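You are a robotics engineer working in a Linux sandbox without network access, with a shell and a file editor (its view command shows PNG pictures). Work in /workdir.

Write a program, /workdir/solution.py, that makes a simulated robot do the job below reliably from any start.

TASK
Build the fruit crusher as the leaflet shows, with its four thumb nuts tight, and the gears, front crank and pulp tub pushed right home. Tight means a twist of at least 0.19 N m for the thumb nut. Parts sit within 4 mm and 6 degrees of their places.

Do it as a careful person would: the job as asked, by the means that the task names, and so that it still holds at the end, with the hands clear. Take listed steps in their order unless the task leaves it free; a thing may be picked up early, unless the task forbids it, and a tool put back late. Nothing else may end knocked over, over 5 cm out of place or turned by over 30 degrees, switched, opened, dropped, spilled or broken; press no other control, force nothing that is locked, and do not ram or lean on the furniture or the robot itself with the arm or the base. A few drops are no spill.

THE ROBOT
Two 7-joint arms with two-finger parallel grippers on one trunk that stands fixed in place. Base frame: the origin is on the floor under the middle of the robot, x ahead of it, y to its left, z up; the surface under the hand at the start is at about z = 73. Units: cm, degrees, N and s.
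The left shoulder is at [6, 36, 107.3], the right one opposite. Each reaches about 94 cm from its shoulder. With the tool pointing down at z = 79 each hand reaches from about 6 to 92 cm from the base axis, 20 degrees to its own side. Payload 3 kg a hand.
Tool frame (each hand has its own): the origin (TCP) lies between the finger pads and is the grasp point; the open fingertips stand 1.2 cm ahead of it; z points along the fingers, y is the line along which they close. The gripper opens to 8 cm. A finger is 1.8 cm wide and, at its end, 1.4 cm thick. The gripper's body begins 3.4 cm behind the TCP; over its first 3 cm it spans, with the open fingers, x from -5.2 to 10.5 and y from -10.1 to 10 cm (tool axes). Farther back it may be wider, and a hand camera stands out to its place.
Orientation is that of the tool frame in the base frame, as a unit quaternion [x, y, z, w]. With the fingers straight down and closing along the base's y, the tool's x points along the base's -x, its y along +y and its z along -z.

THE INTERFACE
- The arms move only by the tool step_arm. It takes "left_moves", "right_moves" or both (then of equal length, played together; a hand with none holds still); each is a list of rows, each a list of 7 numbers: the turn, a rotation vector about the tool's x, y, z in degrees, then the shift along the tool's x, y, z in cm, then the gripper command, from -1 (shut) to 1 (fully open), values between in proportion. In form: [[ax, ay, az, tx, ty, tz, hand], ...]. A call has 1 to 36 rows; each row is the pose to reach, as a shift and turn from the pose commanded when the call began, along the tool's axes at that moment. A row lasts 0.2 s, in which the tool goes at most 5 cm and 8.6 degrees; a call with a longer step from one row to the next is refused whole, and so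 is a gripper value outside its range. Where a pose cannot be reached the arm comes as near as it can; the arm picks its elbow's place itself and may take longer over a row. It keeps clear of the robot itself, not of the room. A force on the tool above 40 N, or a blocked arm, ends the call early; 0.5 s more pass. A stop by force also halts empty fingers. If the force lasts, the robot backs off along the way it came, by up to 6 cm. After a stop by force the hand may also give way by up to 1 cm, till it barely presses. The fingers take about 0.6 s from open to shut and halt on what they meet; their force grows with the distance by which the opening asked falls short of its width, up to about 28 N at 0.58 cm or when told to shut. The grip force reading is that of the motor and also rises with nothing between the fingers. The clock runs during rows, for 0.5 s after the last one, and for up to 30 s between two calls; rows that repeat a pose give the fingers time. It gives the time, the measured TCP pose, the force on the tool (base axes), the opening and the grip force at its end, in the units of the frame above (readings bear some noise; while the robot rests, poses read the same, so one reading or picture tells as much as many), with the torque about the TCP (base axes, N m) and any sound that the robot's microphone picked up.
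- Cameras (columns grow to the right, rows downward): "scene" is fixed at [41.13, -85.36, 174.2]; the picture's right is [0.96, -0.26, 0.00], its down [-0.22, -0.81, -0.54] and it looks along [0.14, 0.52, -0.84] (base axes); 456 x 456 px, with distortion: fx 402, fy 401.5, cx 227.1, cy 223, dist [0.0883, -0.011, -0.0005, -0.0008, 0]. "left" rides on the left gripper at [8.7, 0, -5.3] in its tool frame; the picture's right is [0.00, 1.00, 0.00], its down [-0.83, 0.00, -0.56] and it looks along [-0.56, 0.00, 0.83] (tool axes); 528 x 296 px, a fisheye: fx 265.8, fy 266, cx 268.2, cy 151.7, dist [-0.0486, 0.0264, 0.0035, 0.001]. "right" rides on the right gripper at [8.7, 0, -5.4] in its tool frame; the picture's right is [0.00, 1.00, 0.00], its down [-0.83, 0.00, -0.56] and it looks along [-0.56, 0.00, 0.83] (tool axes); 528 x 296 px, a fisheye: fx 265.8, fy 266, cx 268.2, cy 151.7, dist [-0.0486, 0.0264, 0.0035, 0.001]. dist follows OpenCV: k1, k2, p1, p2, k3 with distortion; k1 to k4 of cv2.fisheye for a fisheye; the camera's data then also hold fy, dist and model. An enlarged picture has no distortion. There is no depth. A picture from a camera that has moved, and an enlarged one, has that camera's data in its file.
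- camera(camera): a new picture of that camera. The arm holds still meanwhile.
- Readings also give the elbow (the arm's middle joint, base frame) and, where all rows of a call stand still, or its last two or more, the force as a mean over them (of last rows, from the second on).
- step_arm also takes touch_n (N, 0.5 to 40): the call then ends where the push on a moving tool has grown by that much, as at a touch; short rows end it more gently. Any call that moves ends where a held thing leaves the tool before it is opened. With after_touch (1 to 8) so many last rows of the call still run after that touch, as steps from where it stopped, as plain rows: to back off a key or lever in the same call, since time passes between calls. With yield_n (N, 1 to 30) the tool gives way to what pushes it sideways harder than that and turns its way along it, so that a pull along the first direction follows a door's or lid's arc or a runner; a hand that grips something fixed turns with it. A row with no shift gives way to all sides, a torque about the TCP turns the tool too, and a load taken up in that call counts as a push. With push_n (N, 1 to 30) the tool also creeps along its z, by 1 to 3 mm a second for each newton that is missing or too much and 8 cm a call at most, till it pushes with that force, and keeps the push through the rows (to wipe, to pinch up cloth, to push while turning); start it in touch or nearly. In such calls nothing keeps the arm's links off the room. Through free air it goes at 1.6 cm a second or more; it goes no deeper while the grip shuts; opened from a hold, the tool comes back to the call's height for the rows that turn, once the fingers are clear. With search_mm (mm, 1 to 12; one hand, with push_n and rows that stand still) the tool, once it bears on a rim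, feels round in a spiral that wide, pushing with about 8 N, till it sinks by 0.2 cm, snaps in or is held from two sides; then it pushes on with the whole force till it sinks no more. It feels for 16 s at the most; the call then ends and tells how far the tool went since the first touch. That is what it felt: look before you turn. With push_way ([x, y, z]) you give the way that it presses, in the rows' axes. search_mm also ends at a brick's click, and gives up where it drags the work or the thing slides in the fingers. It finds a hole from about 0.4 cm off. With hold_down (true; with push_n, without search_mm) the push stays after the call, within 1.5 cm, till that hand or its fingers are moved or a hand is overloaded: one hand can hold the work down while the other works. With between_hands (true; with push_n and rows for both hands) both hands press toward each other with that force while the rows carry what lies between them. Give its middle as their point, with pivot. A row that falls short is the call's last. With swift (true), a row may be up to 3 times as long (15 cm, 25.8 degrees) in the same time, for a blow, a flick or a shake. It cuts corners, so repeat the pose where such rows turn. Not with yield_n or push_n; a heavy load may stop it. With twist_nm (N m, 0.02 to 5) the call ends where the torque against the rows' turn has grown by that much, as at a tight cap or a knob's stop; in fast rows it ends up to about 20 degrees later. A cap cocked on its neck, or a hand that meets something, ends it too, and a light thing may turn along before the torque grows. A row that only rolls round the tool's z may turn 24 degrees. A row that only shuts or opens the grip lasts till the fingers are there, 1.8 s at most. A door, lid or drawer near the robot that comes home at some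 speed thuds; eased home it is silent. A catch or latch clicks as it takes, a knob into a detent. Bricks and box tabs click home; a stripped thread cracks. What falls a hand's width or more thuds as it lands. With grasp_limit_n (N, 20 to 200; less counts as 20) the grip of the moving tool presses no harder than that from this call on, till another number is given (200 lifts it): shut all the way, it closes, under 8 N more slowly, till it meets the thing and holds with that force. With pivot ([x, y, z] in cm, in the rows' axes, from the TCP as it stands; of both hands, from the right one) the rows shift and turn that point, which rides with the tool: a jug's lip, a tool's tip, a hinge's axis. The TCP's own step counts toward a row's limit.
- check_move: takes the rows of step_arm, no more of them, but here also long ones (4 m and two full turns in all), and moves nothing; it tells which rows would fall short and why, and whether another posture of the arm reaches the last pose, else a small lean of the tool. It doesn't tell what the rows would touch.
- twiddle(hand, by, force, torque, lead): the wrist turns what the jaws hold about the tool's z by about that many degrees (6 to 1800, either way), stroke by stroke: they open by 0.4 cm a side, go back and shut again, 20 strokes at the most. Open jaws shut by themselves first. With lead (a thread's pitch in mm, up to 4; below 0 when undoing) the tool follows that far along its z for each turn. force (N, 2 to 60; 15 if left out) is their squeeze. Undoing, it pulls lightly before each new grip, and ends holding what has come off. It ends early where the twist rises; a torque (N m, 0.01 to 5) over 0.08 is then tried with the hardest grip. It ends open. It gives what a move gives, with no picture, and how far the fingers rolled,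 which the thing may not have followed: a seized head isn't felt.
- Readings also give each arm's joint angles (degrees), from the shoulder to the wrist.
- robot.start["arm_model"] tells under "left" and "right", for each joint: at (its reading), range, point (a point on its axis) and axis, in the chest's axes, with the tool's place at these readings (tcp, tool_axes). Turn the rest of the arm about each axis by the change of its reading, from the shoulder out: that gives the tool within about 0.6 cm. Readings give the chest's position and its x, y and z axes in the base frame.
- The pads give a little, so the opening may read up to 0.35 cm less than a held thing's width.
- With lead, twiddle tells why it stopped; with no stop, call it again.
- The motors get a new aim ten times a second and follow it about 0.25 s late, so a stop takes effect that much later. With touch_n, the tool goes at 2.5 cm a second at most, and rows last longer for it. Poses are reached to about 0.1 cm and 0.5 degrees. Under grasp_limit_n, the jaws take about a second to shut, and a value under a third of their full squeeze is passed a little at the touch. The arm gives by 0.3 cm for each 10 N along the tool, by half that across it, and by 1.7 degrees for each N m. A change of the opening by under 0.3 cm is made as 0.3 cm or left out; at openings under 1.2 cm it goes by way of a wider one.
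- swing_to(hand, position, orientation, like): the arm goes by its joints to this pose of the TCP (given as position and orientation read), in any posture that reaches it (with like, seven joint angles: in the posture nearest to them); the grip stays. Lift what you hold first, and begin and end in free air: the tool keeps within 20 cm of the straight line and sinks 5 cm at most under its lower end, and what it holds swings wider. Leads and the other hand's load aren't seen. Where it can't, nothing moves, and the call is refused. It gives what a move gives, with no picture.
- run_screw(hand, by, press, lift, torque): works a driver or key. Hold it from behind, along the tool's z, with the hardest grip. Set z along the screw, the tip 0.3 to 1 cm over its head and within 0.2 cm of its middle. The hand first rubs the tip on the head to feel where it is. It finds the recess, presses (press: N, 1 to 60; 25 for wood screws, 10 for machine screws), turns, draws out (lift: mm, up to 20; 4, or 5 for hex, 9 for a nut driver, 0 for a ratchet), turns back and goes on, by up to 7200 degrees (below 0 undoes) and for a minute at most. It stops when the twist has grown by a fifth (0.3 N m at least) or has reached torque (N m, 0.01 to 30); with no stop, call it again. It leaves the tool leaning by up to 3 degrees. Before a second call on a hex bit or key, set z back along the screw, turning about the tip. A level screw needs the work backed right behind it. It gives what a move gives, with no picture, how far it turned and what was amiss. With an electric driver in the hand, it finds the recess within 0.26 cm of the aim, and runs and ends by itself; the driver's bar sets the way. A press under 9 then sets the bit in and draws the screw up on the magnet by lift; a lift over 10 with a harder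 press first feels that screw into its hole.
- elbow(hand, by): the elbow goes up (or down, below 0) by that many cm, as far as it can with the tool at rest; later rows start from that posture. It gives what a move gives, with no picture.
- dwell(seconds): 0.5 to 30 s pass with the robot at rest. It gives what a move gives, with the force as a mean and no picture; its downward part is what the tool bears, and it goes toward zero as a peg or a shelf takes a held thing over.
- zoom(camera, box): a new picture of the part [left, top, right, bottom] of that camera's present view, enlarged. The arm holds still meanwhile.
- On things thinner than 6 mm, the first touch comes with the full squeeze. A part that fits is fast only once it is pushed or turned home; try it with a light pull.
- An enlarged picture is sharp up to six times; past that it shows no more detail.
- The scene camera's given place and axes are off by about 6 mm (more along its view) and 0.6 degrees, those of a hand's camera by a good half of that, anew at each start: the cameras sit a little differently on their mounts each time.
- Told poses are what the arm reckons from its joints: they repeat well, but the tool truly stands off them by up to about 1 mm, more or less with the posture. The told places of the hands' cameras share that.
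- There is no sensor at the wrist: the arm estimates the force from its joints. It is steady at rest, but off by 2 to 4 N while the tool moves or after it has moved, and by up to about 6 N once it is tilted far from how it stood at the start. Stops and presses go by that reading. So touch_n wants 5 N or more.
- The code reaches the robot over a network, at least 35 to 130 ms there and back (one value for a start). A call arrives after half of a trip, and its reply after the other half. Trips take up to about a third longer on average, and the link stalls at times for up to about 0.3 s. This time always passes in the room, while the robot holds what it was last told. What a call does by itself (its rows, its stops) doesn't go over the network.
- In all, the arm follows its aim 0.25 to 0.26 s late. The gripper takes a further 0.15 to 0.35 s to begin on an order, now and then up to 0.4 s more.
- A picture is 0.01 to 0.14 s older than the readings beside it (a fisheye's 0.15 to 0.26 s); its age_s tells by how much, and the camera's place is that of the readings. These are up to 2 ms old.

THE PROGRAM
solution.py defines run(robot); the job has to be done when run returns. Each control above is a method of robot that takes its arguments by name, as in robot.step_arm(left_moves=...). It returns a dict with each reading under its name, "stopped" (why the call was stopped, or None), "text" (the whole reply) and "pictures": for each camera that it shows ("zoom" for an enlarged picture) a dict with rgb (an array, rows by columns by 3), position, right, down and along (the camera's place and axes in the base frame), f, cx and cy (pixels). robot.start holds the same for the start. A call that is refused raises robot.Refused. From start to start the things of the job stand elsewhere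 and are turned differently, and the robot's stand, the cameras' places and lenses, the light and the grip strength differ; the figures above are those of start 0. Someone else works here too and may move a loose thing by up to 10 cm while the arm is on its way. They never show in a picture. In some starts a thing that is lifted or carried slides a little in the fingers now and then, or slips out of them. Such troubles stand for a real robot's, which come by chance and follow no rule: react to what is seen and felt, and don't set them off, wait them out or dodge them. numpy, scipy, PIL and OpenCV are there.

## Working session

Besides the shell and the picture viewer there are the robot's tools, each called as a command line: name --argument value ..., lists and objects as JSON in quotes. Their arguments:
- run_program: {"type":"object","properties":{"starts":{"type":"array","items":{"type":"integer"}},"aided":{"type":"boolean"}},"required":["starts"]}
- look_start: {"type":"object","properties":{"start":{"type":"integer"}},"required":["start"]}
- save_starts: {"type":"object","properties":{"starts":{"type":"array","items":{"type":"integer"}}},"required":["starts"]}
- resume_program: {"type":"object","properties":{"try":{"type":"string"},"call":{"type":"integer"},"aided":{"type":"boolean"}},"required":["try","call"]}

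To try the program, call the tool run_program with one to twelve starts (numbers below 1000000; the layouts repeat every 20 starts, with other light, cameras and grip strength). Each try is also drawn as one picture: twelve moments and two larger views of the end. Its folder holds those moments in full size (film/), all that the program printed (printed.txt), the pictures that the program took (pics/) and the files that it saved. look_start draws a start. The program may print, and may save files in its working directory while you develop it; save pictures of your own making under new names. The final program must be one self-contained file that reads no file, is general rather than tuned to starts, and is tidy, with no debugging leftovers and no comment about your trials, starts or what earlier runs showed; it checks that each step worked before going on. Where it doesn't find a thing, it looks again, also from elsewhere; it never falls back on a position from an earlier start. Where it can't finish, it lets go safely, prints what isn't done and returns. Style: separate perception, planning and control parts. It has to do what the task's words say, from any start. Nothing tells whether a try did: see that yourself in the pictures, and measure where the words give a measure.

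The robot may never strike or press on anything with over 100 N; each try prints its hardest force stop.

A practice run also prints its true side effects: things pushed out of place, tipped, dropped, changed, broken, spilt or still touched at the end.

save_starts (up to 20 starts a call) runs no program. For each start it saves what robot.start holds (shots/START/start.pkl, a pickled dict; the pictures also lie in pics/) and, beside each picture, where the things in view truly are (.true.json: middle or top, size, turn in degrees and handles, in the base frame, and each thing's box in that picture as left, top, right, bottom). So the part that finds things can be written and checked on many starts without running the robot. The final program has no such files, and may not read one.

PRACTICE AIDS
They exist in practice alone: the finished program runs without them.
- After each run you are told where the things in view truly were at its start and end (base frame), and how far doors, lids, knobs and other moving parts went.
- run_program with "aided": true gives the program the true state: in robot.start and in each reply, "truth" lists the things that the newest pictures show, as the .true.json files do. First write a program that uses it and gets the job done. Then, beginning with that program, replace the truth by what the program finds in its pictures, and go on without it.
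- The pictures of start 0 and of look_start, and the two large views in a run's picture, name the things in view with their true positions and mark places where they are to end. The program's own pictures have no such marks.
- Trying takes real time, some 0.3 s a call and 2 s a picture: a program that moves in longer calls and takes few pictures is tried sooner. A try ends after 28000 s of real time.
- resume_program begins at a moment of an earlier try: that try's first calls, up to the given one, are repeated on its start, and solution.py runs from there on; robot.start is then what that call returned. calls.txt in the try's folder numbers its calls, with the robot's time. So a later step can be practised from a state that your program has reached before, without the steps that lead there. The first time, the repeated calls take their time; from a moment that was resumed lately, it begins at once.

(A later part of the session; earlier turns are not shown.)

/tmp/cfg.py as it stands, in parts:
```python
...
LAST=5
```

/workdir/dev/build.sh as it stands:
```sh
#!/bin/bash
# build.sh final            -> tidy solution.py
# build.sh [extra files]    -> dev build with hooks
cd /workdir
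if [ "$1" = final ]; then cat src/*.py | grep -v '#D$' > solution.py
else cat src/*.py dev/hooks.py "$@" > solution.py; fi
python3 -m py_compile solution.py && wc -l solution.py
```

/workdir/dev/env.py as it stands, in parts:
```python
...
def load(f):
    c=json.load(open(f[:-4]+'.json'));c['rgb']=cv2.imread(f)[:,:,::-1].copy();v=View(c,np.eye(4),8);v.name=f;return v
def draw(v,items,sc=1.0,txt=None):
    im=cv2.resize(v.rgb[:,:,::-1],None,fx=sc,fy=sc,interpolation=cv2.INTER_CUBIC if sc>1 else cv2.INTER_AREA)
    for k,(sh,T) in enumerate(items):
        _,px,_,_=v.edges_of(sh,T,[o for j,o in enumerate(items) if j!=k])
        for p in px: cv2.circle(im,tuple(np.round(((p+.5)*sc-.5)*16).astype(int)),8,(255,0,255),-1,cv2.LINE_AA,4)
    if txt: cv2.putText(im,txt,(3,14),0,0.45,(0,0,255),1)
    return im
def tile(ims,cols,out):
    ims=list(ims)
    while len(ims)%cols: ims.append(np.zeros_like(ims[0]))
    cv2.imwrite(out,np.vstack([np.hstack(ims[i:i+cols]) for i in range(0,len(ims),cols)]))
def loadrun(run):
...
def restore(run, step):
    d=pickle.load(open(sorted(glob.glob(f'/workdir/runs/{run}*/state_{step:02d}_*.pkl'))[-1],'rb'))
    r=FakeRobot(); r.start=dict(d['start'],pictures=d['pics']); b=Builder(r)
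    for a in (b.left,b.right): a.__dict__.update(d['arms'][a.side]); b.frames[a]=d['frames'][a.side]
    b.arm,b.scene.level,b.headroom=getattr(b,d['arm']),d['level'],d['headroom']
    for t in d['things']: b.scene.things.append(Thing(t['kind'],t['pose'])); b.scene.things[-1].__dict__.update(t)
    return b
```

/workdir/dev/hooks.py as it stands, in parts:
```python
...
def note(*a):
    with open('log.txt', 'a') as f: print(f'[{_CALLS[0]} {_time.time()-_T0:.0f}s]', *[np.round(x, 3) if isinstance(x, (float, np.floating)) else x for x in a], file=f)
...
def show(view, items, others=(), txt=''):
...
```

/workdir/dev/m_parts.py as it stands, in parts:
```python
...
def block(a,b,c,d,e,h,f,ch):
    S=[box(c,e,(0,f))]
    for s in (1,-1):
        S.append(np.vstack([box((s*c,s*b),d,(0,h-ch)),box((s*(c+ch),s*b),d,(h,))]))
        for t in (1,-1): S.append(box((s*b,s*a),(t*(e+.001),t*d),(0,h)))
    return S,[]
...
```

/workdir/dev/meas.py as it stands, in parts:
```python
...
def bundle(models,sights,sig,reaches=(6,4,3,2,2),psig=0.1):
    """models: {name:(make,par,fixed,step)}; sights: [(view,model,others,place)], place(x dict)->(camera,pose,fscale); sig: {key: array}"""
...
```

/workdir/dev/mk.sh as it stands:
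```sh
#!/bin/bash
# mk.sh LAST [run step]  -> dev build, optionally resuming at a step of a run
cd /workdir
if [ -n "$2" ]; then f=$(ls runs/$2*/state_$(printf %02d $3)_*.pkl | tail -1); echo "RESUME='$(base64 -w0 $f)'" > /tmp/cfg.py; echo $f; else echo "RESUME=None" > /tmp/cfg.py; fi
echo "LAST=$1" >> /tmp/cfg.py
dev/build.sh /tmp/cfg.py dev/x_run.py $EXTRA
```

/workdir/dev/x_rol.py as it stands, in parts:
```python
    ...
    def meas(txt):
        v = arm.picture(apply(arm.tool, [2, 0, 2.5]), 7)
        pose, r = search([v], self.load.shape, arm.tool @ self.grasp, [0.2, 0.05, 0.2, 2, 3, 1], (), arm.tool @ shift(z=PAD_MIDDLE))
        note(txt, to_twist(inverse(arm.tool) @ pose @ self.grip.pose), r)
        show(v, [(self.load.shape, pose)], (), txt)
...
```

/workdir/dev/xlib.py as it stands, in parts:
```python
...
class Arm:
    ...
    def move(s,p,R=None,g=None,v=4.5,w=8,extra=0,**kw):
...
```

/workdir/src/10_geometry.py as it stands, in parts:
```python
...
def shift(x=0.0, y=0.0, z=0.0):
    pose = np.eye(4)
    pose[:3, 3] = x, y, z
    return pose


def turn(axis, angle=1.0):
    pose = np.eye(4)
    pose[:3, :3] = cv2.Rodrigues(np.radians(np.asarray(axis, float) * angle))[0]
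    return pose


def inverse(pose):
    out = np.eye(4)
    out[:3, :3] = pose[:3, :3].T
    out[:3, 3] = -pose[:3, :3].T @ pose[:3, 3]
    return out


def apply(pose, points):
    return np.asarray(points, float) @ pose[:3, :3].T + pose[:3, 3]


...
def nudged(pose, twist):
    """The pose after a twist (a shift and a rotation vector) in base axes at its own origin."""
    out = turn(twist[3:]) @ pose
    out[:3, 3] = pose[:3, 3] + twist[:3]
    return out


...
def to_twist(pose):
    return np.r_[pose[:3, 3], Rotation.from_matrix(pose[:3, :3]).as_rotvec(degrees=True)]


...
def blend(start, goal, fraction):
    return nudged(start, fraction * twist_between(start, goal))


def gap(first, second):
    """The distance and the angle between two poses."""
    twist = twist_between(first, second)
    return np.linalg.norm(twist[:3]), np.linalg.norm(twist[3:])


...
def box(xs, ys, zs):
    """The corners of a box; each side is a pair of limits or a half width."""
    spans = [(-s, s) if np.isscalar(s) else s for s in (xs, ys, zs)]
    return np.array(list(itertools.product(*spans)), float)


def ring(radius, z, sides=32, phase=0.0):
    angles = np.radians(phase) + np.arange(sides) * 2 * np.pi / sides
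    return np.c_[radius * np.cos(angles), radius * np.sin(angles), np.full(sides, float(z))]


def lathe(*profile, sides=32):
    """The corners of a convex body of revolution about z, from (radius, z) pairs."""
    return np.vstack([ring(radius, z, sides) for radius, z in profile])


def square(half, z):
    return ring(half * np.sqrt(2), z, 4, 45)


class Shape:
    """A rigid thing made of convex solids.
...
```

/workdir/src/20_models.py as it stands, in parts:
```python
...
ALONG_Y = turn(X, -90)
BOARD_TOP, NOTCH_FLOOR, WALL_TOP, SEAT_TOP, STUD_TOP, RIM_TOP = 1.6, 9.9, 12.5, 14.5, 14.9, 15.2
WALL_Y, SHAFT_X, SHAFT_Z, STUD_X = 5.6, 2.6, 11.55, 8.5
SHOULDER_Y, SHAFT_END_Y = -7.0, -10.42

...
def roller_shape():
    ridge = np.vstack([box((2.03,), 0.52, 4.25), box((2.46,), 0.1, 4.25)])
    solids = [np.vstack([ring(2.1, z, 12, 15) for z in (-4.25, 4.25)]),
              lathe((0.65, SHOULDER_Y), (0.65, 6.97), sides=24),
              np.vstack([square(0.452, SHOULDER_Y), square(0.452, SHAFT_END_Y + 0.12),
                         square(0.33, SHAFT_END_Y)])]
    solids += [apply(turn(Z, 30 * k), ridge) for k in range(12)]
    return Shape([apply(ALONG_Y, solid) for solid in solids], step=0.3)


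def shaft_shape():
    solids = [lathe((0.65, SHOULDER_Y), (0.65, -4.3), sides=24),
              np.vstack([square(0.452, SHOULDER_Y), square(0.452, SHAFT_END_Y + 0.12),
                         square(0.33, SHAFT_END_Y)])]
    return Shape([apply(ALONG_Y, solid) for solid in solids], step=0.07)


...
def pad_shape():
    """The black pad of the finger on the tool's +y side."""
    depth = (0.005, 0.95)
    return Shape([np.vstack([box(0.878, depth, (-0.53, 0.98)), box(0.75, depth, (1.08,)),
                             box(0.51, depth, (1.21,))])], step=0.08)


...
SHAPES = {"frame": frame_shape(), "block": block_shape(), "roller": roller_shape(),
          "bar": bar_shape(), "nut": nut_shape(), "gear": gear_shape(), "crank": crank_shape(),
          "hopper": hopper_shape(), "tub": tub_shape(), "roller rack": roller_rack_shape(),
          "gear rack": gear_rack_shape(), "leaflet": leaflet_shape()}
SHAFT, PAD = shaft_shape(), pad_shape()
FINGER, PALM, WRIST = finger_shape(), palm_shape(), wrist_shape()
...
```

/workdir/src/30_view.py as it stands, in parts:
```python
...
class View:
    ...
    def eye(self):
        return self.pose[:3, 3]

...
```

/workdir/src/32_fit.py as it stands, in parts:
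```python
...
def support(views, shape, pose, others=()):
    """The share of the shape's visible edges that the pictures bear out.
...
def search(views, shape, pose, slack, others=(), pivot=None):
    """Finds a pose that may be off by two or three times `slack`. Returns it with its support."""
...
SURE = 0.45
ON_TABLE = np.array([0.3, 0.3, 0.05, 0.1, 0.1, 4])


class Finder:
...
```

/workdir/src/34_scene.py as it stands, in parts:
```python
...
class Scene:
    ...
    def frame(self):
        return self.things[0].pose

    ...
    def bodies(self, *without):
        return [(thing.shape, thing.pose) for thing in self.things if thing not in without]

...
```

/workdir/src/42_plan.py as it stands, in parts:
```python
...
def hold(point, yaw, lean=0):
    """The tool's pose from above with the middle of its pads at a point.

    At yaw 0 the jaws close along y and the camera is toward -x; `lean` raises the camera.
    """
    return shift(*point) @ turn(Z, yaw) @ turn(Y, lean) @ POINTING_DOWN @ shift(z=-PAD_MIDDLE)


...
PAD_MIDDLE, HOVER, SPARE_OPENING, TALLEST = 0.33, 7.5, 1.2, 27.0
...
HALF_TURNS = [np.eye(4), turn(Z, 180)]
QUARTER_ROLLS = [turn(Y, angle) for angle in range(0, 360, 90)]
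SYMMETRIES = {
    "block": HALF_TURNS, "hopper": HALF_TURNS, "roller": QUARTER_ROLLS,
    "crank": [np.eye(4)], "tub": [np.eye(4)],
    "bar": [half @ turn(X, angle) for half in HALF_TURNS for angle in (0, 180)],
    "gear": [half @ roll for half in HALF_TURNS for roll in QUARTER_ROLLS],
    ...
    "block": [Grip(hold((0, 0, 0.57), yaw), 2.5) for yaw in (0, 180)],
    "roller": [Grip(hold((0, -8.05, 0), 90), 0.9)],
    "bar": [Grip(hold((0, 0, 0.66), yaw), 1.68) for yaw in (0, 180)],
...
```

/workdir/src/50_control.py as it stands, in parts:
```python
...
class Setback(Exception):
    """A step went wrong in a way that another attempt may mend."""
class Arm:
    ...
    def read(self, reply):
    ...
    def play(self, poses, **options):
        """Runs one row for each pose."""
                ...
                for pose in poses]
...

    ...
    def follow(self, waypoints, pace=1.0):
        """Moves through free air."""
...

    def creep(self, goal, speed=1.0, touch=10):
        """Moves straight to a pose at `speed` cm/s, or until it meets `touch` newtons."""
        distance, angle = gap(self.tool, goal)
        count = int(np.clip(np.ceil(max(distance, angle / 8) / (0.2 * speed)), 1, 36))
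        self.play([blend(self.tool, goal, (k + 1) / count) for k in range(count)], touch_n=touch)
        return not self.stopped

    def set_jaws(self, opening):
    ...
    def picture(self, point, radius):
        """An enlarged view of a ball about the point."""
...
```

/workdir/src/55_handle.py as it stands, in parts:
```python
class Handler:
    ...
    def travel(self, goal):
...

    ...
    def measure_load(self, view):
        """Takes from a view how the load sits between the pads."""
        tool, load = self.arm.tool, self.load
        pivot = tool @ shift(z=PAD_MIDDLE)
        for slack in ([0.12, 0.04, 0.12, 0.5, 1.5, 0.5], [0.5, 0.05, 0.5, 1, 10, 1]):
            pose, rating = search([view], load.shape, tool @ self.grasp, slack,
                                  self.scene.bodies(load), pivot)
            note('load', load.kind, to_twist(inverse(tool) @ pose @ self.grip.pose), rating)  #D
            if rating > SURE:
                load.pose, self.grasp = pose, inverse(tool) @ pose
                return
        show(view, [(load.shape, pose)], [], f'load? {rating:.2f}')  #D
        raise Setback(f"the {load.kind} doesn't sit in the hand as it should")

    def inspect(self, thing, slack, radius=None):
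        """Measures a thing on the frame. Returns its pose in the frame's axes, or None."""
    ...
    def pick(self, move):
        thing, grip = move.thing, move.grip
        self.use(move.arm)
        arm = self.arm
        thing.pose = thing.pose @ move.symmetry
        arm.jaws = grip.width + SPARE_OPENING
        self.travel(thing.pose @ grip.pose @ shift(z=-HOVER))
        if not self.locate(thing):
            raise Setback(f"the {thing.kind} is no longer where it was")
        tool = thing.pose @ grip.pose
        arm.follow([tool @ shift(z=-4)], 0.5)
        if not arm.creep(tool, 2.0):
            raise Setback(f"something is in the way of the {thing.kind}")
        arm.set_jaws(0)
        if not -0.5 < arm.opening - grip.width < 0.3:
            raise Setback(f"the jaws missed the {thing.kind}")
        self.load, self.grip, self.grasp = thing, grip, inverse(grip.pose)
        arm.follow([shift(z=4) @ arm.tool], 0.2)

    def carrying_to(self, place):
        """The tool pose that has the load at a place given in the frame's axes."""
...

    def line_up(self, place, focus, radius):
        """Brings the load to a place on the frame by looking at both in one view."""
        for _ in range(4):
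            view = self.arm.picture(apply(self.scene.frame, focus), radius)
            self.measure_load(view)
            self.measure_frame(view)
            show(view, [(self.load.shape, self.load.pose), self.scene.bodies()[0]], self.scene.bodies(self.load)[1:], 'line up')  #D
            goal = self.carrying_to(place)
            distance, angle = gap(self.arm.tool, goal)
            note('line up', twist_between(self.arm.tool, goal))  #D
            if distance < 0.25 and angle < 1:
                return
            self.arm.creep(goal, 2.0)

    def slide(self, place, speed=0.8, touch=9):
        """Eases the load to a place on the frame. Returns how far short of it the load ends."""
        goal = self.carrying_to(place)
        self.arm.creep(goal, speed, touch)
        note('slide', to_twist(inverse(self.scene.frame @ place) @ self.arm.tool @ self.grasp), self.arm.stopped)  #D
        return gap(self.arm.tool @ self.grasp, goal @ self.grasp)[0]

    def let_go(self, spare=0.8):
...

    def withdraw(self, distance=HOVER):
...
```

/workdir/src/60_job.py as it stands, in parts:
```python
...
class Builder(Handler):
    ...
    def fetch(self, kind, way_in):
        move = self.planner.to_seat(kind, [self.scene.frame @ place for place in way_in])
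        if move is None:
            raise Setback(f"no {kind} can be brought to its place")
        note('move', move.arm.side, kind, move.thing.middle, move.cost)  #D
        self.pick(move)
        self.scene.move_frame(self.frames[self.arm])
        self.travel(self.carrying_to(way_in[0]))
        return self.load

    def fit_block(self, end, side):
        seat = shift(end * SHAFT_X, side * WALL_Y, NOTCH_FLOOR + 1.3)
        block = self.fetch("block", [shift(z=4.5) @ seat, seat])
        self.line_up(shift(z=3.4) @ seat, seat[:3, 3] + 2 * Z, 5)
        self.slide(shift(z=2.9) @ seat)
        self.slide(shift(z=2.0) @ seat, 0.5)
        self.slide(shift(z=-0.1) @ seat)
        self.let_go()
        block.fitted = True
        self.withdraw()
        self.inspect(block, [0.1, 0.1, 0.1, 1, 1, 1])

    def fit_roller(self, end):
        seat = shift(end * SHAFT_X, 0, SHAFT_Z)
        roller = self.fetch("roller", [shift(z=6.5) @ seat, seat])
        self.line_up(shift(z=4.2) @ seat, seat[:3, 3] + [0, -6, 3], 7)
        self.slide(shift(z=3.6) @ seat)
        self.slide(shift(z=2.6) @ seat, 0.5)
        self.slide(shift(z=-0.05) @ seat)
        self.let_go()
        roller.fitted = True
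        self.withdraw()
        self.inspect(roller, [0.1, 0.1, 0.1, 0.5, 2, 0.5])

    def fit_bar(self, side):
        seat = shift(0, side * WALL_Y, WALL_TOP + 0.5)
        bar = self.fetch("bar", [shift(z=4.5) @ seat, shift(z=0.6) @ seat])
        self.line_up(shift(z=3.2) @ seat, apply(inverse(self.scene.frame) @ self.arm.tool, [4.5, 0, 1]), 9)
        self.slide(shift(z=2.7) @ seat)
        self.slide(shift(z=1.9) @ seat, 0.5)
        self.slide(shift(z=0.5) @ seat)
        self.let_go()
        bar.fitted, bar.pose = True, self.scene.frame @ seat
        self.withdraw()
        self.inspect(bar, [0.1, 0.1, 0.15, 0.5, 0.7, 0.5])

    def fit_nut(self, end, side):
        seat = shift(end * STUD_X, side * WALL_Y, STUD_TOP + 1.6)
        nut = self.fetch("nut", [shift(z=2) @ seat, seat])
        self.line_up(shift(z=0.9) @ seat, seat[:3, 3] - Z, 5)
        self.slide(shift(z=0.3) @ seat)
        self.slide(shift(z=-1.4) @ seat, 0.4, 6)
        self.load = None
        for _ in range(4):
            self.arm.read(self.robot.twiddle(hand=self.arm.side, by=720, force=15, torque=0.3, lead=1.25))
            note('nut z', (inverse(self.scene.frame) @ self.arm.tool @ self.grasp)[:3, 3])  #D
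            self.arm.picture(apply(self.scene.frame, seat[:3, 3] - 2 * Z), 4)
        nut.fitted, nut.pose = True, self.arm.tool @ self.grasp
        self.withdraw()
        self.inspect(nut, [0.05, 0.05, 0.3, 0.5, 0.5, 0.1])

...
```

View /workdir/view/a.jpg

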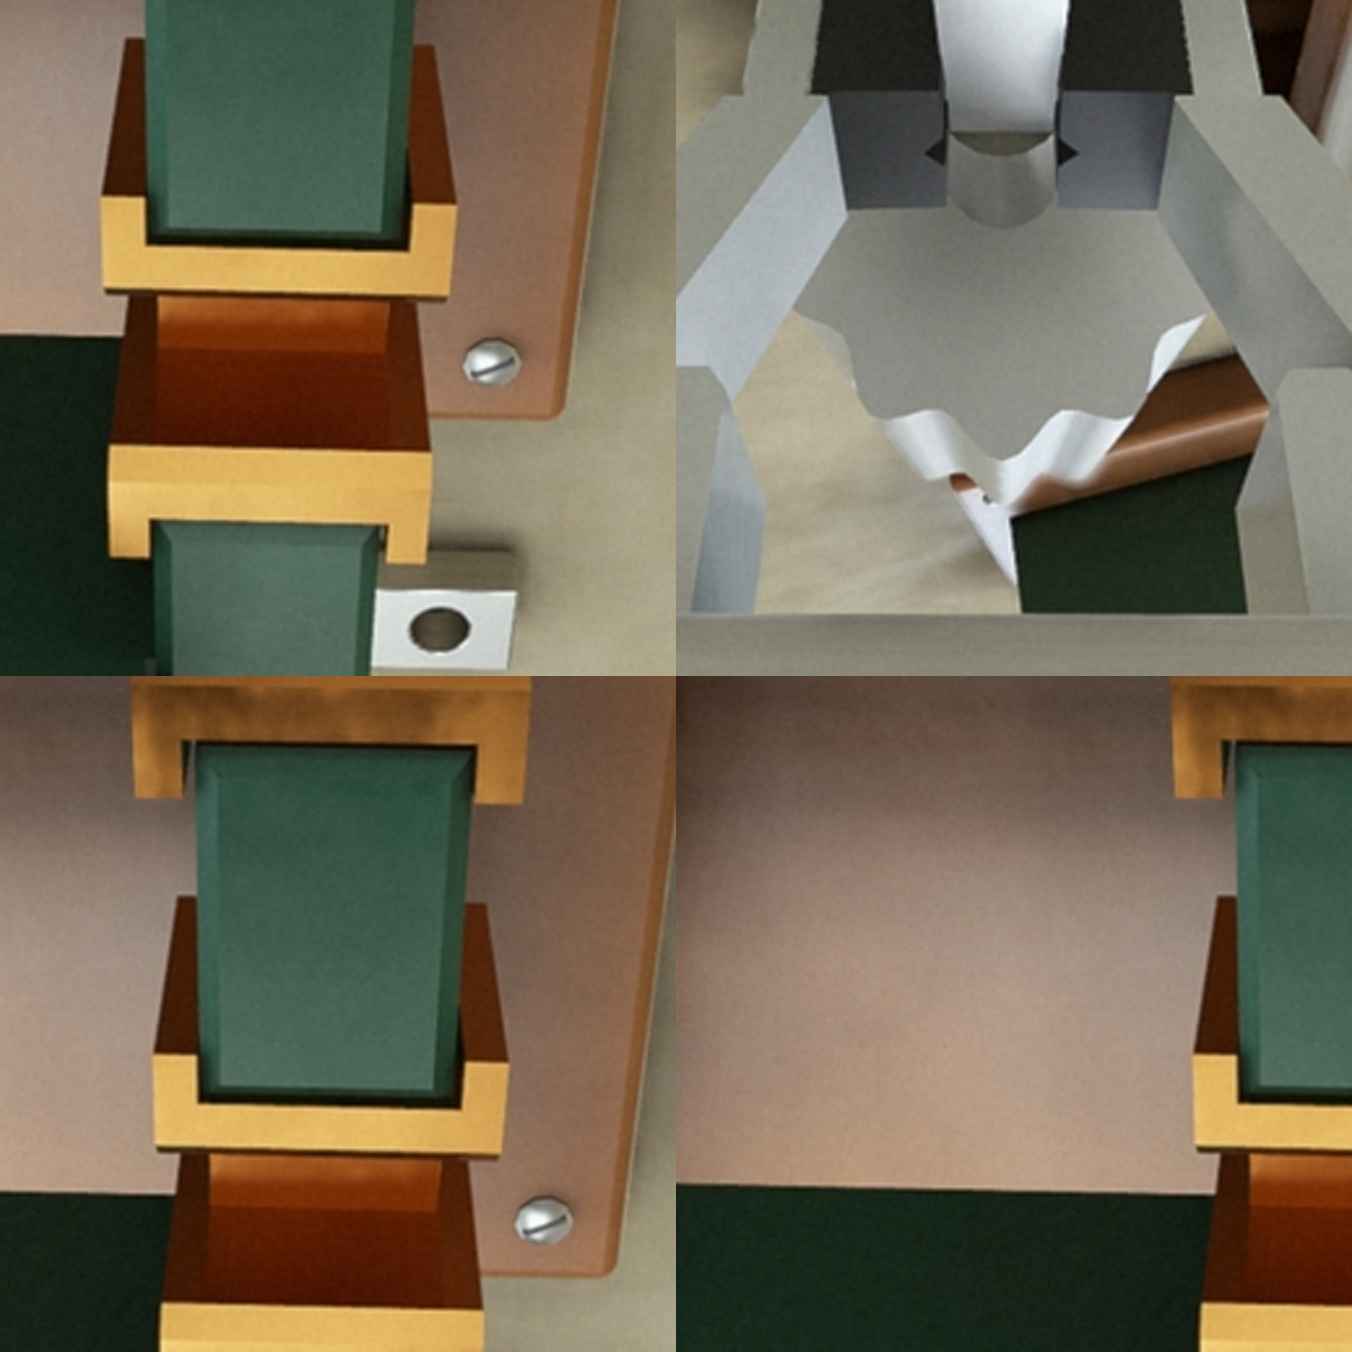

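```bash
cd /workdir && grep -h -i "grasp" runs/00[3-9]*/printed.txt runs/00[3-9]*/log.txt 2>/dev/null | cut -c1-200 | sort | uniq -c | sort -rn | head -20; cat runs/007_start8/printed.txt | cut -c1-200 | head -40; python3 -c "
import json;d=json.load(open('/workdir/shots/8/pics/'+[f for f in __import__('os').listdir('/workdir/shots/8/pics') if f.endswith('scene.true.json')][0]))
for t in d['things']:
    if 'roller' in t['name'] or 'crank' in t['name']: print(t)"
```

```text
      2 left_grasp_force: 0.1
      2 left_grasp_force: 0.0
      1 right_grasp_force: 40.3
      1 right_grasp_force: 39.7
      1 right_grasp_force: 39.5
      1 right_grasp_force: 0.1
left move [ 40.  45. 110.] -> [ 39.94  45.   110.03] rot [-0.23 -0.11  0.  ] F [ 0.   1.7 -0.8] w 8.01 None [] 0.51 [-10.1, -37.0, -4.2, 149.0, -2.6, 68.0, -12.5]
right move [ 51.37 -46.29  90.65] -> [ 51.34 -46.32  90.62] rot [-0.09 -0.07  0.11] F [ 0.3 -0.2 -0.2] w 3.04 None [] 1.27 [21.3, 2.5, -33.9, 144.0, 2.2, 33.8, -94.9]
zoom 2.5 (528, 528, 3) 611.3 264.4 263.1 1.32
5.4 [51.34, -46.29, 90.62] [15.28, -37.29, 138.6] [21.3, 2.5, -33.8, 144.0, 2.2, 33.9, -94.8] 0.4003257751464844
7.9 [51.37, -46.28, 90.65] [19.9, -15.48, 128.6] [75.3, 46.9, -87.2, 139.1, 60.1, 57.2, -134.3] 1.1898155212402344
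9.6 [51.38, -46.31, 90.63] [16.61, -31.72, 137.9] [67.0, 11.8, -78.0, 143.3, 19.8, 35.9, -107.4] 0.6644463539123535
right move [ 51.42 -46.29  90.65] -> [ 51.38 -46.31  90.63] rot [0.   0.   0.03] F [ 0.5  0.4 -1.2] w 3.04 None [] 0.39 [67.0, 11.9, -78.0, 143.2, 20.0, 35.9, -107.6]
right move [ 51.47 -46.29  90.65] -> [ 51.49 -46.32  90.64] rot [0.   0.   0.03] F [-0.4  1.6 -0.9] w 3.04 None [] 0.60 [66.3, 12.1, -77.3, 142.9, 20.3, 36.1, -107.8]
right move [ 51.52 -46.29  90.65] -> [ 51.49 -46.31  90.64] rot [0.   0.   0.03] F [-0.1  1.8 -0.7] w 3.04 None [] 0.40 [66.3, 12.1, -77.3, 143.0, 20.3, 36.1, -107.7]
right move [ 51.47 -46.29  90.65] -> [ 51.49 -46.31  90.64] rot [0.   0.   0.03] F [-0.3  1.9 -0.8] w 3.04 None [] 0.40 [66.3, 12.1, -77.3, 143.0, 20.3, 36.1, -107.8]
right move [ 51.42 -46.29  90.65] -> [ 51.42 -46.28  90.62] rot [0.   0.   0.03] F [-2.   0.6 -0.2] w 3.04 None [] 0.42 [66.7, 11.9, -77.6, 143.1, 20.0, 36.0, -107.6]
right move [ 51.37 -46.29  90.65] -> [ 51.42 -46.28  90.63] rot [0.   0.   0.03] F [-1.8  0.8 -0.2] w 3.04 None [] 0.40 [66.7, 11.9, -77.6, 143.1, 20.0, 36.0, -107.6]
right move [ 51.37 -46.24  90.65] -> [ 51.35 -46.22  90.63] rot [0.   0.   0.03] F [-1.5  0.6  0.2] w 3.04 None [] 0.41 [67.2, 11.7, -78.1, 143.3, 19.8, 35.9, -107.4]
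right move [ 51.37 -46.19  90.65] -> [ 51.35 -46.22  90.63] rot [0.   0.   0.03] F [-1.1  0.3  0.1] w 3.04 None [] 0.62 [67.2, 11.8, -78.1, 143.3, 19.8, 35.9, -107.4]
right move [ 51.37 -46.24  90.65] -> [ 51.35 -46.22  90.63] rot [0.   0.   0.03] F [-1.3  0.5  0.2] w 3.04 None [] 0.41 [67.2, 11.7, -78.1, 143.3, 19.8, 35.9, -107.4]
right move [ 51.37 -46.29  90.65] -> [ 51.35 -46.22  90.63] rot [0.   0.   0.03] F [-1.2  0.6  0.1] w 3.04 None [] 0.41 [67.2, 11.7, -78.1, 143.3, 19.8, 35.9, -107.4]
right move [ 51.37 -46.29  88.65] -> [ 51.34 -46.32  88.67] rot [0.   0.   0.03] F [-1.3  0.4 -0.6] w 3.04 None [] 0.43 [58.6, 14.9, -68.7, 143.2, 25.4, 34.0, -111.4]
right move [ 51.37 -46.29  86.65] -> [ 51.35 -46.31  86.69] rot [0.   0.   0.03] F [-1.1  1.6  0.3] w 3.04 None [] 0.44 [52.4, 18.1, -61.6, 142.8, 30.8, 32.2, -115.1]
right move [ 51.37 -46.29  88.65] -> [ 51.35 -46.3   88.63] rot [0.   0.   0.03] F [-1.6 -0.4  0.4] w 3.04 None [] 0.42 [57.8, 14.4, -67.9, 143.3, 24.6, 33.7, -110.7]
right move [ 51.37 -46.29  76.95] -> [ 51.32 -46.26  76.92] rot [0.   0.   0.03] F [-3.2  1.8 -1.6] w 3.04 None [] 0.91 [33.8, 32.6, -38.5, 137.9, 53.2, 24.8, -130.9]
zoom 1.6 (528, 528, 3) 341.9 264.2 263.3 0.79
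right move [ 51.37 -46.29  76.95] -> [ 51.34 -46.26  76.95] rot [ 0.    0.   -0.06] F [-1.8  1.9 -1. ] w 0.88 None [] 1.73 [33.8, 32.6, -38.5, 137.9, 53.1, 24.8, -130.8]
time: 26.2
left_position: [39.97, 44.99, 110.0]
left_orientation: [0.0, 1.0, 0.0, -0.001]
left_force: [-0.4, 0.6, -1.7]
left_mean force: [-0.38, 0.61, -1.71]
left_moment: [0.18, -0.07, 0.19]
left_gripper_width: 8.01
left_grasp_force: 0.0
left_joint angles: [-10.2, -36.9, -4.1, 148.9, -2.7, 68.0, -12.4]
left_elbow: [-6.29, 34.41, 137.5]
right_position: [51.34, -46.26, 76.95]
right_orientation: [-0.645, 0.764, 0.0, 0.0]
right_force: [-1.8, 1.9, -1.0]
right_mean force: [-2.2, 1.77, -1.09]
right_moment: [-0.14, -0.32, 0.01]
right_gripper_width: 0.88
right_grasp_force: 39.7
right_joint angles: [33.8, 32.6, -38.5, 137.9, 53.1, 24.8, -130.8]
{'name': 'fluted roller', 'centre': [52.5, -40.0, 76.6], 'size': [4.9, 4.9, 17.4], 'yaw': -9.0, 'tilt': 90, 'foot_top_z': [73.9, 79.4], 'box': [291, 283, 362, 348]}
{'name': 'fluted roller', 'centre': [60.8, -41.4, 76.6], 'size': [4.9, 4.9, 17.4], 'yaw': 171.0, 'tilt': 90, 'foot_top_z': [73.9, 79.4], 'box': [323, 267, 395, 326]}
{'name': 'crank', 'centre': [50.3, -23.2, 74.1], 'size': [9.2, 2.2, 7.9], 'yaw': 20.0, 'tilt': 90, 'foot_top_z': [73.0, 75.2], 'box': [223, 266, 277, 298]}
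```

```bash
cd /workdir && cat >> dev/env.py <<'E'
def shown(run):
    run=glob.glob(f'/workdir/runs/{run}*')[0]; out={}
    with open(run+'/shown.pkl','rb') as f:
        while True:
            try: d=pickle.load(f); out[d['call']]=d
            except EOFError: break
    return out
E
cat > dev/m_roller.py <<'E'
exec(open('/workdir/dev/meas.py').read())
def mk(r0,amp,L,rj,sh,end,far,sq,ch):
    th=np.radians([-12,-6,-3.5,-2,-0.7,0.7,2,3.5,6,12]); r=r0+amp*np.cos(12*th)
    ridge=np.vstack([np.c_[r*np.cos(th),r*np.sin(th),np.full(len(th),z)] for z in(-L,L)])
    solids=[np.vstack([ring(r[0]+0.002,z,60,0) for z in(-L,L)]),lathe((rj,sh),(rj,far),sides=24),np.vstack([square(sq,sh),square(sq,end+ch),square(sq-ch,end)])]
    solids+=[apply(turn(Z,30*k),ridge) for k in range(12)]
    return [apply(ALONG_Y,s) for s in solids],[]
S=[];sig={}
for run,calls in (('014',(158,172,175)),('015',(158,167)),('016',(158,))):
    V={v.call:v for v in loadrun(run)}; sh=shown(run)
    for c in calls:
        v=V[c];P=sh[c]['items'][0][1];k=f'{run}_{c}';sig[k]=[.2,.2,.2,2,3,2] if c!=158 else [.2,.2,.2,.3,3,2]
        S.append((v,'r',(),(lambda cam,P,k:lambda x:(cam,nudged(P,x[k]),1))(v.pose,P,k)))
x,M=bundle({'r':(mk,dict(r0=2.28,amp=.17,L=4.25,rj=.65,sh=-7,end=-10.42,far=6.98,sq=.45,ch=.12),('end','far'),.3)},S,sig,reaches=(6,6,4,3,2,2),psig=0.03)
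ims=[]
for v,m,o,pl in S:
    P=pl(x)[1]; print(to_twist(P).round(2),support([v],M['r'],P),support([v],SHAPES['roller'],P)); ims.append(draw(v,[(M['r'],P)],1.6)[60:760,200:640])
tile(ims,3,'view/a.jpg'); print(len(M['r'].points),len(M['r'].planes))
E
python3 dev/m_roller.py
```

```text
med res 0.32
r r0=2.336, amp=0.157, L=4.271, rj=0.646, sh=-7.023, sq=0.456, ch=0.123
[ 61.25 -39.61  76.69   0.59   7.52  -9.42] 0.5921762726064437 0.37182038206395884
[57.74 -4.81 88.63 -1.03  0.07  0.05] 0.8226274107700895 0.5408265903301228
[57.79 -4.76 88.79  0.21  0.11  0.03] 0.8140037480005868 0.5235318302331814
[ 61.23 -39.63  76.67   0.58   7.42  -9.39] 0.5789993337335189 0.3871259465279775
[ 61.04 -39.68  78.9  -11.9   10.29  -8.47] 0.8448674190022072 0.502415045381824
[ 52.94 -38.22  76.68  -0.82  -7.63  -9.43] 0.7402649161533473 0.5219505199306003
4160 242
```

View /workdir/view/a.jpg

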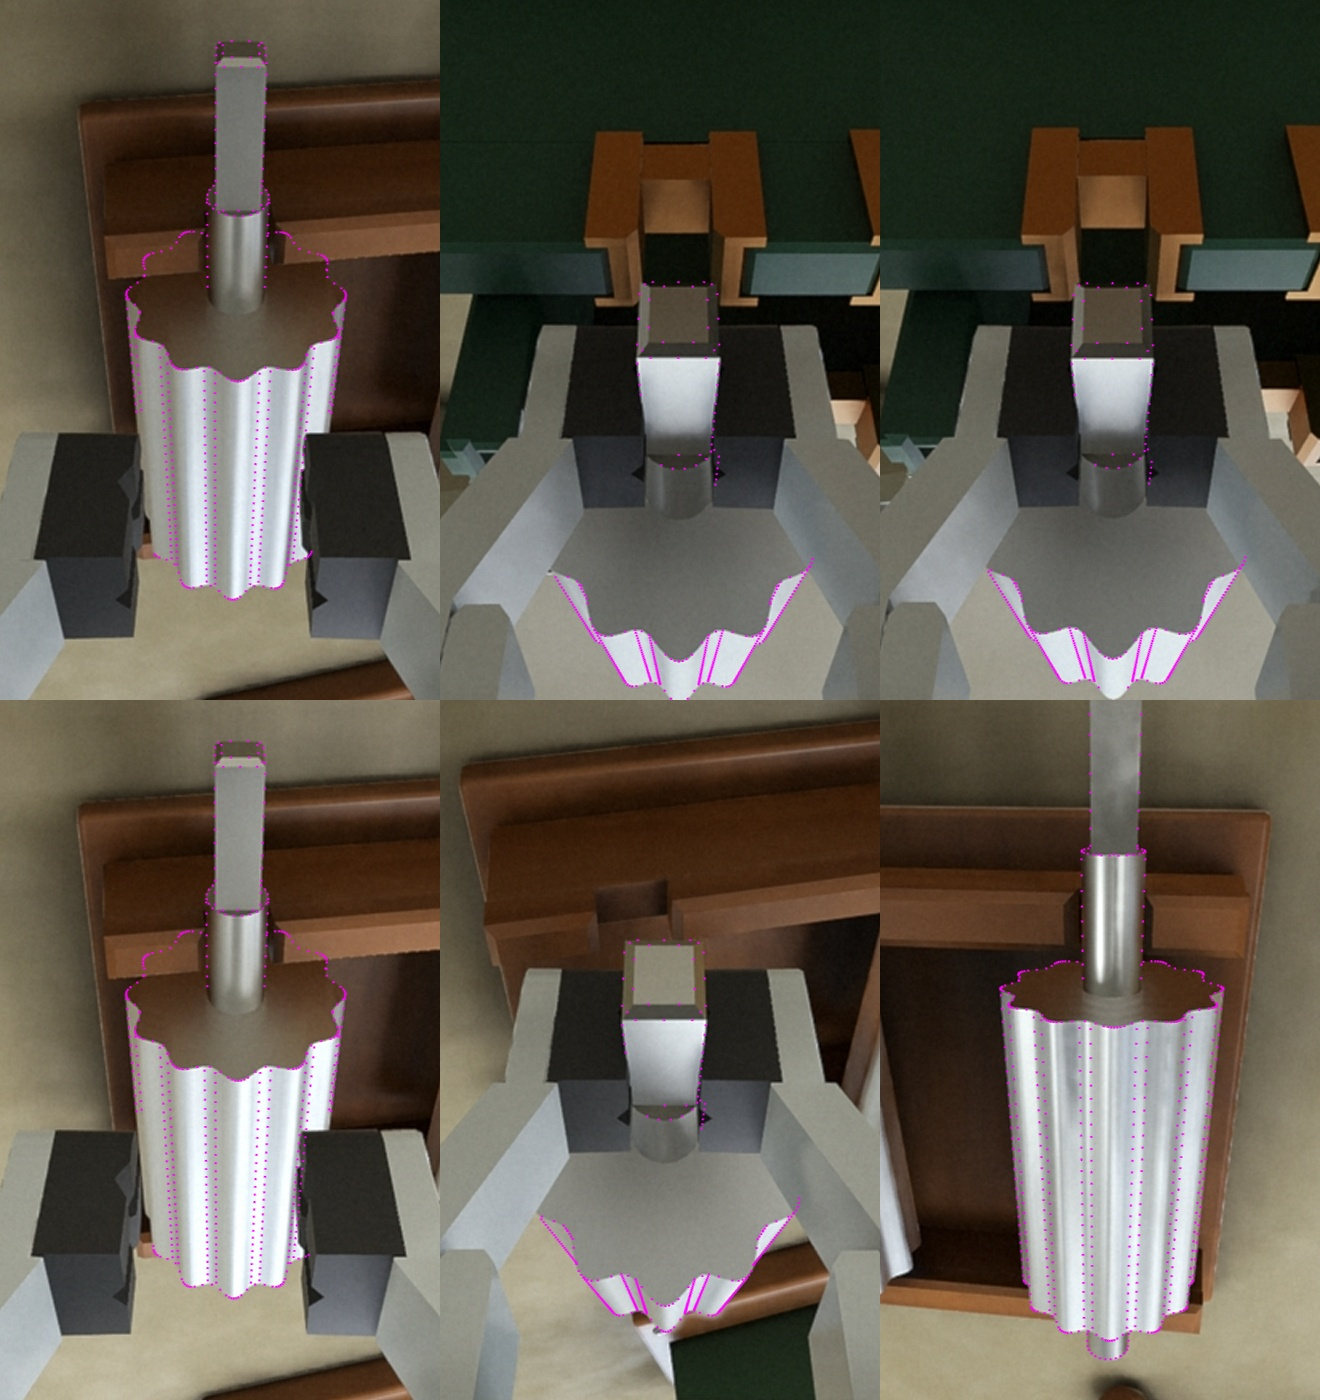

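```bash
cd /workdir && python3 - <<'E'
import re
def sub(f,a,b):
    s=open(f).read(); assert s.count(a)==1,(f,a,s.count(a)); open(f,'w').write(s.replace(a,b))
sub('src/20_models.py','''    ridge = np.vstack([box((2.03,), 0.52, 4.25), box((2.46,), 0.1, 4.25)])
    solids = [np.vstack([ring(2.1, z, 12, 15) for z in (-4.25, 4.25)]),
              lathe((0.65, SHOULDER_Y), (0.65, 6.97), sides=24),
              np.vstack([square(0.452, SHOULDER_Y), square(0.452, SHAFT_END_Y + 0.12),
                         square(0.33, SHAFT_END_Y)])]
    solids += [apply(turn(Z, 30 * k), ridge) for k in range(12)]
    return Shape([apply(ALONG_Y, solid) for solid in solids], step=0.3)


def shaft_shape():
    solids = [lathe((0.65, SHOULDER_Y), (0.65, -4.3), sides=24),
              np.vstack([square(0.452, SHOULDER_Y), square(0.452, SHAFT_END_Y + 0.12),
                         square(0.33, SHAFT_END_Y)])]
    return Shape([apply(ALONG_Y, solid) for solid in solids], step=0.07)
''','''    wave = ((2.478, 0.03), (2.465, 0.086), (2.436, 0.149), (2.36, 0.248), (2.07, 0.53))
    ridge = np.vstack([box((x,), half, BODY_Y) for x, half in wave])
    solids = [lathe((2.18, -BODY_Y), (2.18, BODY_Y), sides=36)]
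    solids += [apply(turn(Z, 30 * k), ridge) for k in range(12)]
    return Shape([apply(ALONG_Y, solid) for solid in solids] + shaft_solids(7.0), step=0.25)


def shaft_solids(far_end):
    end = np.vstack([square(0.455, SHOULDER_Y), square(0.455, SHAFT_END_Y + 0.12),
                     square(0.335, SHAFT_END_Y)])
    return [apply(ALONG_Y, lathe((0.65, SHOULDER_Y), (0.65, far_end), sides=24)), apply(ALONG_Y, end)]
''')
sub('src/20_models.py','SHOULDER_Y, SHAFT_END_Y = -7.0, -10.42','BODY_Y, SHOULDER_Y, SHAFT_END_Y = 4.25, -7.0, -10.4')
sub('src/20_models.py','SHAFT, PAD = shaft_shape(), pad_shape()','SHAFT, PAD = Shape(shaft_solids(-BODY_Y), step=0.07), pad_shape()')
sub('src/42_plan.py','''    "block": HALF_TURNS, "hopper": HALF_TURNS, "roller": QUARTER_ROLLS,
    "crank": [np.eye(4)], "tub": [np.eye(4)],
''','''    "block": HALF_TURNS, "hopper": HALF_TURNS, "crank": [np.eye(4)], "tub": [np.eye(4)],
    "roller": [roll @ turn(Y, play) for roll in QUARTER_ROLLS for play in (0, 7.5, -7.5)],
''')
sub('src/42_plan.py','hold((0, -8.05, 0), 90)','hold((0, -8.0, 0), 90)')
sub('src/50_control.py','''    def creep(self, goal, speed=1.0, touch=10):
        """Moves straight to a pose at `speed` cm/s, or until it meets `touch` newtons."""
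        distance, angle = gap(self.tool, goal)
        count = int(np.clip(np.ceil(max(distance, angle / 8) / (0.2 * speed)), 1, 36))
        self.play([blend(self.tool, goal, (k + 1) / count) for k in range(count)], touch_n=touch)
        return not self.stopped
''','''    def creep(self, waypoints, speed=1.0, touch=10):
        """Moves at `speed` cm/s until it meets `touch` newtons. Tells whether it got through."""
        poses = []
        for start, goal in zip([self.tool, *waypoints], waypoints):
            distance, angle = gap(start, goal)
            count = int(np.clip(np.ceil(max(distance, angle / 8) / (0.2 * speed)),
                                1, 36 // len(waypoints)))
            poses += [blend(start, goal, (k + 1) / count) for k in range(count)]
        self.play(poses, touch_n=touch)
        return not self.stopped
''')
f='src/55_handle.py'
sub(f,'''        for slack in ([0.12, 0.04, 0.12, 0.5, 1.5, 0.5], [0.5, 0.05, 0.5, 1, 10, 1]):
            pose, rating = search([view], load.shape, tool @ self.grasp, slack,
                                  self.scene.bodies(load), pivot)
            note('load', load.kind, to_twist(inverse(tool) @ pose @ self.grip.pose), rating)  #D
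            if rating > SURE:
                load.pose, self.grasp = pose, inverse(tool) @ pose
                return
        show(view, [(load.shape, pose)], [], f'load? {rating:.2f}')  #D
        raise Setback(f"the {load.kind} doesn't sit in the hand as it should")
''','''        pose, rating = max((search([view], load.shape, tool @ self.grasp, slack,
                                   self.scene.bodies(load), pivot) for slack in (SNUG, SLIPPED)),
                           key=lambda result: result[1])
        note('load', load.kind, to_twist(inverse(tool) @ pose @ self.grip.pose), rating)  #D
        show(view, [(load.shape, pose)], [], f'load {rating:.2f}')  #D
        if rating < SURE:
            raise Setback(f"the {load.kind} doesn't sit in the hand as it should")
        load.pose, self.grasp = pose, inverse(tool) @ pose
''')
sub('src/32_fit.py','ON_TABLE = np.array([0.3, 0.3, 0.05, 0.1, 0.1, 4])\n','ON_TABLE = np.array([0.3, 0.3, 0.05, 0.1, 0.1, 4])\nSNUG, SLIPPED = [0.12, 0.04, 0.12, 0.5, 1.5, 0.5], [0.4, 0.05, 0.4, 1, 12, 1]\n')
sub(f,'''        thing.pose = thing.pose @ move.symmetry
        arm.jaws = grip.width + SPARE_OPENING
        self.travel(thing.pose @ grip.pose @ shift(z=-HOVER))''','''        arm.jaws = grip.width + SPARE_OPENING
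        self.travel(thing.pose @ move.symmetry @ grip.pose @ shift(z=-HOVER))''')
sub(f,'tool = thing.pose @ grip.pose\n','tool = thing.pose @ move.symmetry @ grip.pose\n')
sub(f,'arm.creep(tool, 2.0)','arm.creep([tool], 2.0)')
sub(f,'''        arm.follow([shift(z=4) @ arm.tool], 0.2)
''','''        arm.follow([shift(z=6) @ arm.tool], 0.2)
        self.measure_load(arm.picture(apply(arm.tool @ self.grasp, thing.shape.middle) / 2
                                      + arm.tool[:3, 3] / 2, thing.shape.radius + 1))
''')
sub(f,'self.arm.creep(goal, 2.0)','self.arm.creep([goal], 2.0)')
sub(f,'''    def slide(self, place, speed=0.8, touch=9):
        """Eases the load to a place on the frame. Returns how far short of it the load ends."""
        goal = self.carrying_to(place)
        self.arm.creep(goal, speed, touch)
        note('slide', to_twist(inverse(self.scene.frame @ place) @ self.arm.tool @ self.grasp), self.arm.stopped)  #D
        return gap(self.arm.tool @ self.grasp, goal @ self.grasp)[0]
''','''    def slide(self, *places, speed=0.8, touch=9):
        """Eases the load through places on the frame. Returns the place where it ends."""
        self.arm.creep([self.carrying_to(place) for place in places], speed, touch)
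        note('slide', to_twist(inverse(self.scene.frame @ places[-1]) @ self.arm.tool @ self.grasp), self.arm.stopped)  #D
        return inverse(self.scene.frame) @ self.arm.tool @ self.grasp
''')
f='src/60_job.py'
s=open(f).read()
s=s.replace('@ seat, 0.5)','@ seat, speed=0.5)').replace('@ seat, 0.4, 6)','@ seat, speed=0.4, touch=6)')
a=s.index('    def fit_roller'); b=s.index('    def fit_bar')
s=s[:a]+'''    def fit_roller(self, end):
        """The roller may droop in the jaws, and only just fits between the blocks. So its far
        end is rested on the far block, its near end dipped in and then drawn to the near block."""
        seat = shift(end * SHAFT_X, 0, SHAFT_Z)

        def resting(tilt):
            return (shift(end * SHAFT_X, BODY_Y + 0.4, WALL_TOP) @ turn(X, tilt)
                    @ shift(0, -BODY_Y, 2.28))

        roller = self.fetch("roller", [shift(z=6.5) @ seat, seat])
        droop = min(0, np.degrees(np.arcsin(roller.pose[2, 1])))
        self.line_up(shift(z=1.2) @ resting(droop), seat[:3, 3] + [0, -5, 4], 7)
        self.slide(shift(z=0.1) @ resting(droop))
        self.slide(*[resting(tilt) for tilt in np.linspace(droop, -5, 4)[1:]], speed=1.5)
        drawn = self.slide(shift(y=-0.65) @ resting(-5), speed=0.5, touch=12)
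        self.slide(shift(0, drawn[1, 3] + 0.28, -0.05) @ seat)
        self.let_go()
        roller.fitted, roller.pose = True, self.scene.frame @ seat
        self.withdraw()
        self.inspect(roller, [0.1, 0.1, 0.1, 0.5, 2, 0.5])

'''+s[b:]
s=s.replace('''        self.travel(self.carrying_to(way_in[0]))
''','')
open(f,'w').write(s)
sub('src/55_handle.py','''        for _ in range(4):
            view = self.arm.picture(apply(self.scene.frame, focus), radius)''','''        self.travel(self.carrying_to(shift(z=1.5) @ place))
        for _ in range(4):
            view = self.arm.picture(apply(self.scene.frame, focus), radius)''')
sub(f,"apply(inverse(self.scene.frame) @ self.arm.tool, [4.5, 0, 1])","apply(shift(z=3.2) @ seat @ self.grip.pose, [4.5, 0, 1])")
E
cat > dev/sub.py <<'E'
def sub(f,a,b):
    f=f if '/' in f else __import__('glob').glob(f'/workdir/src/{f}*')[0]
    s=open(f).read(); assert s.count(a)==1,(f,a,s.count(a)); open(f,'w').write(s.replace(a,b))
def between(f,a,b,new):
    f=f if '/' in f else __import__('glob').glob(f'/workdir/src/{f}*')[0]
    s=open(f).read(); i=s.index(a); j=s.index(b,i+1) if b else len(s); open(f,'w').write(s[:i]+new+s[j:])
E
dev/mk.sh 9 014_start28 5
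```

```text
runs/014_start28/state_05_155.pkl
1524 solution.py
```

resume_program --try "014_start28" --call 155 --aided true

```text
start 28: the program crashed; ended at 264 s after 6 calls; force stops 0; side effects: gr roller is still touched; picture: runs/017_start28/film.png
truly, at the start (base frame, cm): bearing block middle [49.1, 37.2, 74.3], turned 121.0 degrees; bearing block middle [45.7, 22.5, 74.3], turned -132.0 degrees; bearing block middle [30.6, 1.1, 74.3], turned -174.0 degrees; bearing block middle [42.4, 11.4, 74.3], turned 41.0 degrees; fluted roller middle [52.5, -40.0, 76.6], turned -9.0 degrees; gear middle [39.6, -43.6, 77.1], turned -1.0 degrees; keeper bar middle [35.2, -2.8, 73.5], turned -5.0 degrees; fluted roller middle [60.8, -41.4, 76.6], turned 171.0 degrees; gear middle [39.5, -49.0, 77.1], turned -1.0 degrees; keeper bar middle [39.5, -5.0, 73.5], turned 0.0 degrees; crank middle [50.3, -23.2, 74.1], turned 20.0 degrees; hopper middle [72.9, 34.3, 76.9], turned -160.0 degrees; pulp tub middle [58.8, 14.7, 75.5], turned 108.0 degrees; thumb nut middle [34.1, 34.0, 74.6], turned -86.0 degrees; thumb nut middle [32.4, 28.1, 74.6], turned -77.0 degrees; thumb nut middle [43.9, 29.4, 74.6], turned -90.0 degrees
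truly, at the end (base frame, cm): bearing block middle [52.4, -10.6, 84.2], turned -90.0 degrees; fluted roller middle [52.6, -40.0, 76.6], turned -9.0 degrees; gear middle [39.6, -43.6, 77.1], turned -1.0 degrees; keeper bar middle [35.2, -2.8, 73.5], turned -5.0 degrees; fluted roller middle [60.8, -41.4, 76.6], turned 171.0 degrees; gear middle [39.5, -49.0, 77.1], turned -1.0 degrees; keeper bar middle [39.5, -5.0, 73.5], turned 0.0 degrees; crank middle [50.3, -23.2, 74.1], turned 20.0 degrees; hopper middle [72.9, 34.3, 76.9], turned -160.0 degrees; pulp tub middle [58.8, 14.7, 75.5], turned 108.0 degrees; thumb nut middle [34.1, 34.0, 74.6], turned -86.0 degrees; thumb nut middle [32.4, 28.1, 74.6], turned -77.0 degrees; thumb nut middle [43.9, 29.4, 74.6], turned -90.0 degrees; thumb nut middle [33.2, 12.0, 74.6], turned -60.0 degrees; roller rest middle [56.9, -39.0, 74.9], turned -99.0 degrees; gear rest middle [39.5, -46.3, 74.3], turned -91.0 degrees
Traceback (most recent call last):
  File "solution.py", line 1524, in run
    note('=====', k, name, args); f(*args)
                                  ~^^^^^^^
  File "solution.py", line 1408, in fit_roller
    roller = self.fetch("roller", [shift(z=6.5) @ seat, seat])
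  File "solution.py", line 1383, in fetch
    self.pick(move)
    ~~~~~~~~~^^^^^^
  File "solution.py", line 1331, in pick
    raise Setback(f"the jaws missed the {thing.kind}")
<run_path>.Setback: the jaws missed the roller
```

```bash
cd /workdir && cat > dev/lg.sh <<'E'
#!/bin/bash
# lg.sh [run] : compact log (no dwell/zoom, no joints)
r=$(ls -d /workdir/runs/${1}* | tail -1)
grep -v -e '\. dwell' -e '\. zoom' $r/log.txt | sed -E 's/ j \[[^]]*\]//; s/ +/ /g; s/\[ /[/g; s/^\[([0-9]+) [0-9]+s\]/\1/; s/\. step_arm/./' | cut -c1-${2:-330}
E
chmod +x dev/lg.sh; dev/lg.sh 017
```

```text
155 ===== 5 roller (1,)
155 move right roller [52.73 -39.91 76.59] 1.981
156 . r 15 [-0.51 0.23 100.7 -1.1 35.54 7.71 -0.47] p [51.78 -46.26 84.6 ] F [0.6 -0.5 -1.7] M [-0.03 0.15 0.11] w 2.05 g 0.0 
158 locate roller [-0.02 -0.02 0.14 0.08 0.06 -0.06] 0.697
159 . r 4 [-0.24 -0.4 0.28 -0.09 0.15 3.56 -0.47] p [51.69 -46.14 81.07] F [-2. -1. 1.6] M [0.08 -0.13 0.22] w 2.05 g 0.2 
160 . r 11 [0.35 -0.21 -0.2 0. -0. 4.02 -0.47] {'touch_n': 10} p [51.6 -46.09 77.04] F [-1. -2.2 1.1] M [0.28 -0.06 0.13] w 2.05 g 0.1 
161 . r 1 [0. 0. 0. 0. 0. 0. -1.] p [51.61 -46.1 77.01] F [-0.7 -2.3 1.3] M [0.29 -0.06 0.14] w 1.26 g 26.4 
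```

```bash
cd /workdir && sed -i 's/hold((0, -8.0, 0), 90)/hold((0, -8.2, 0), 90)/' src/42_plan.py && dev/mk.sh 9 014_start28 5
```

```text
runs/014_start28/state_05_155.pkl
1524 solution.py
```

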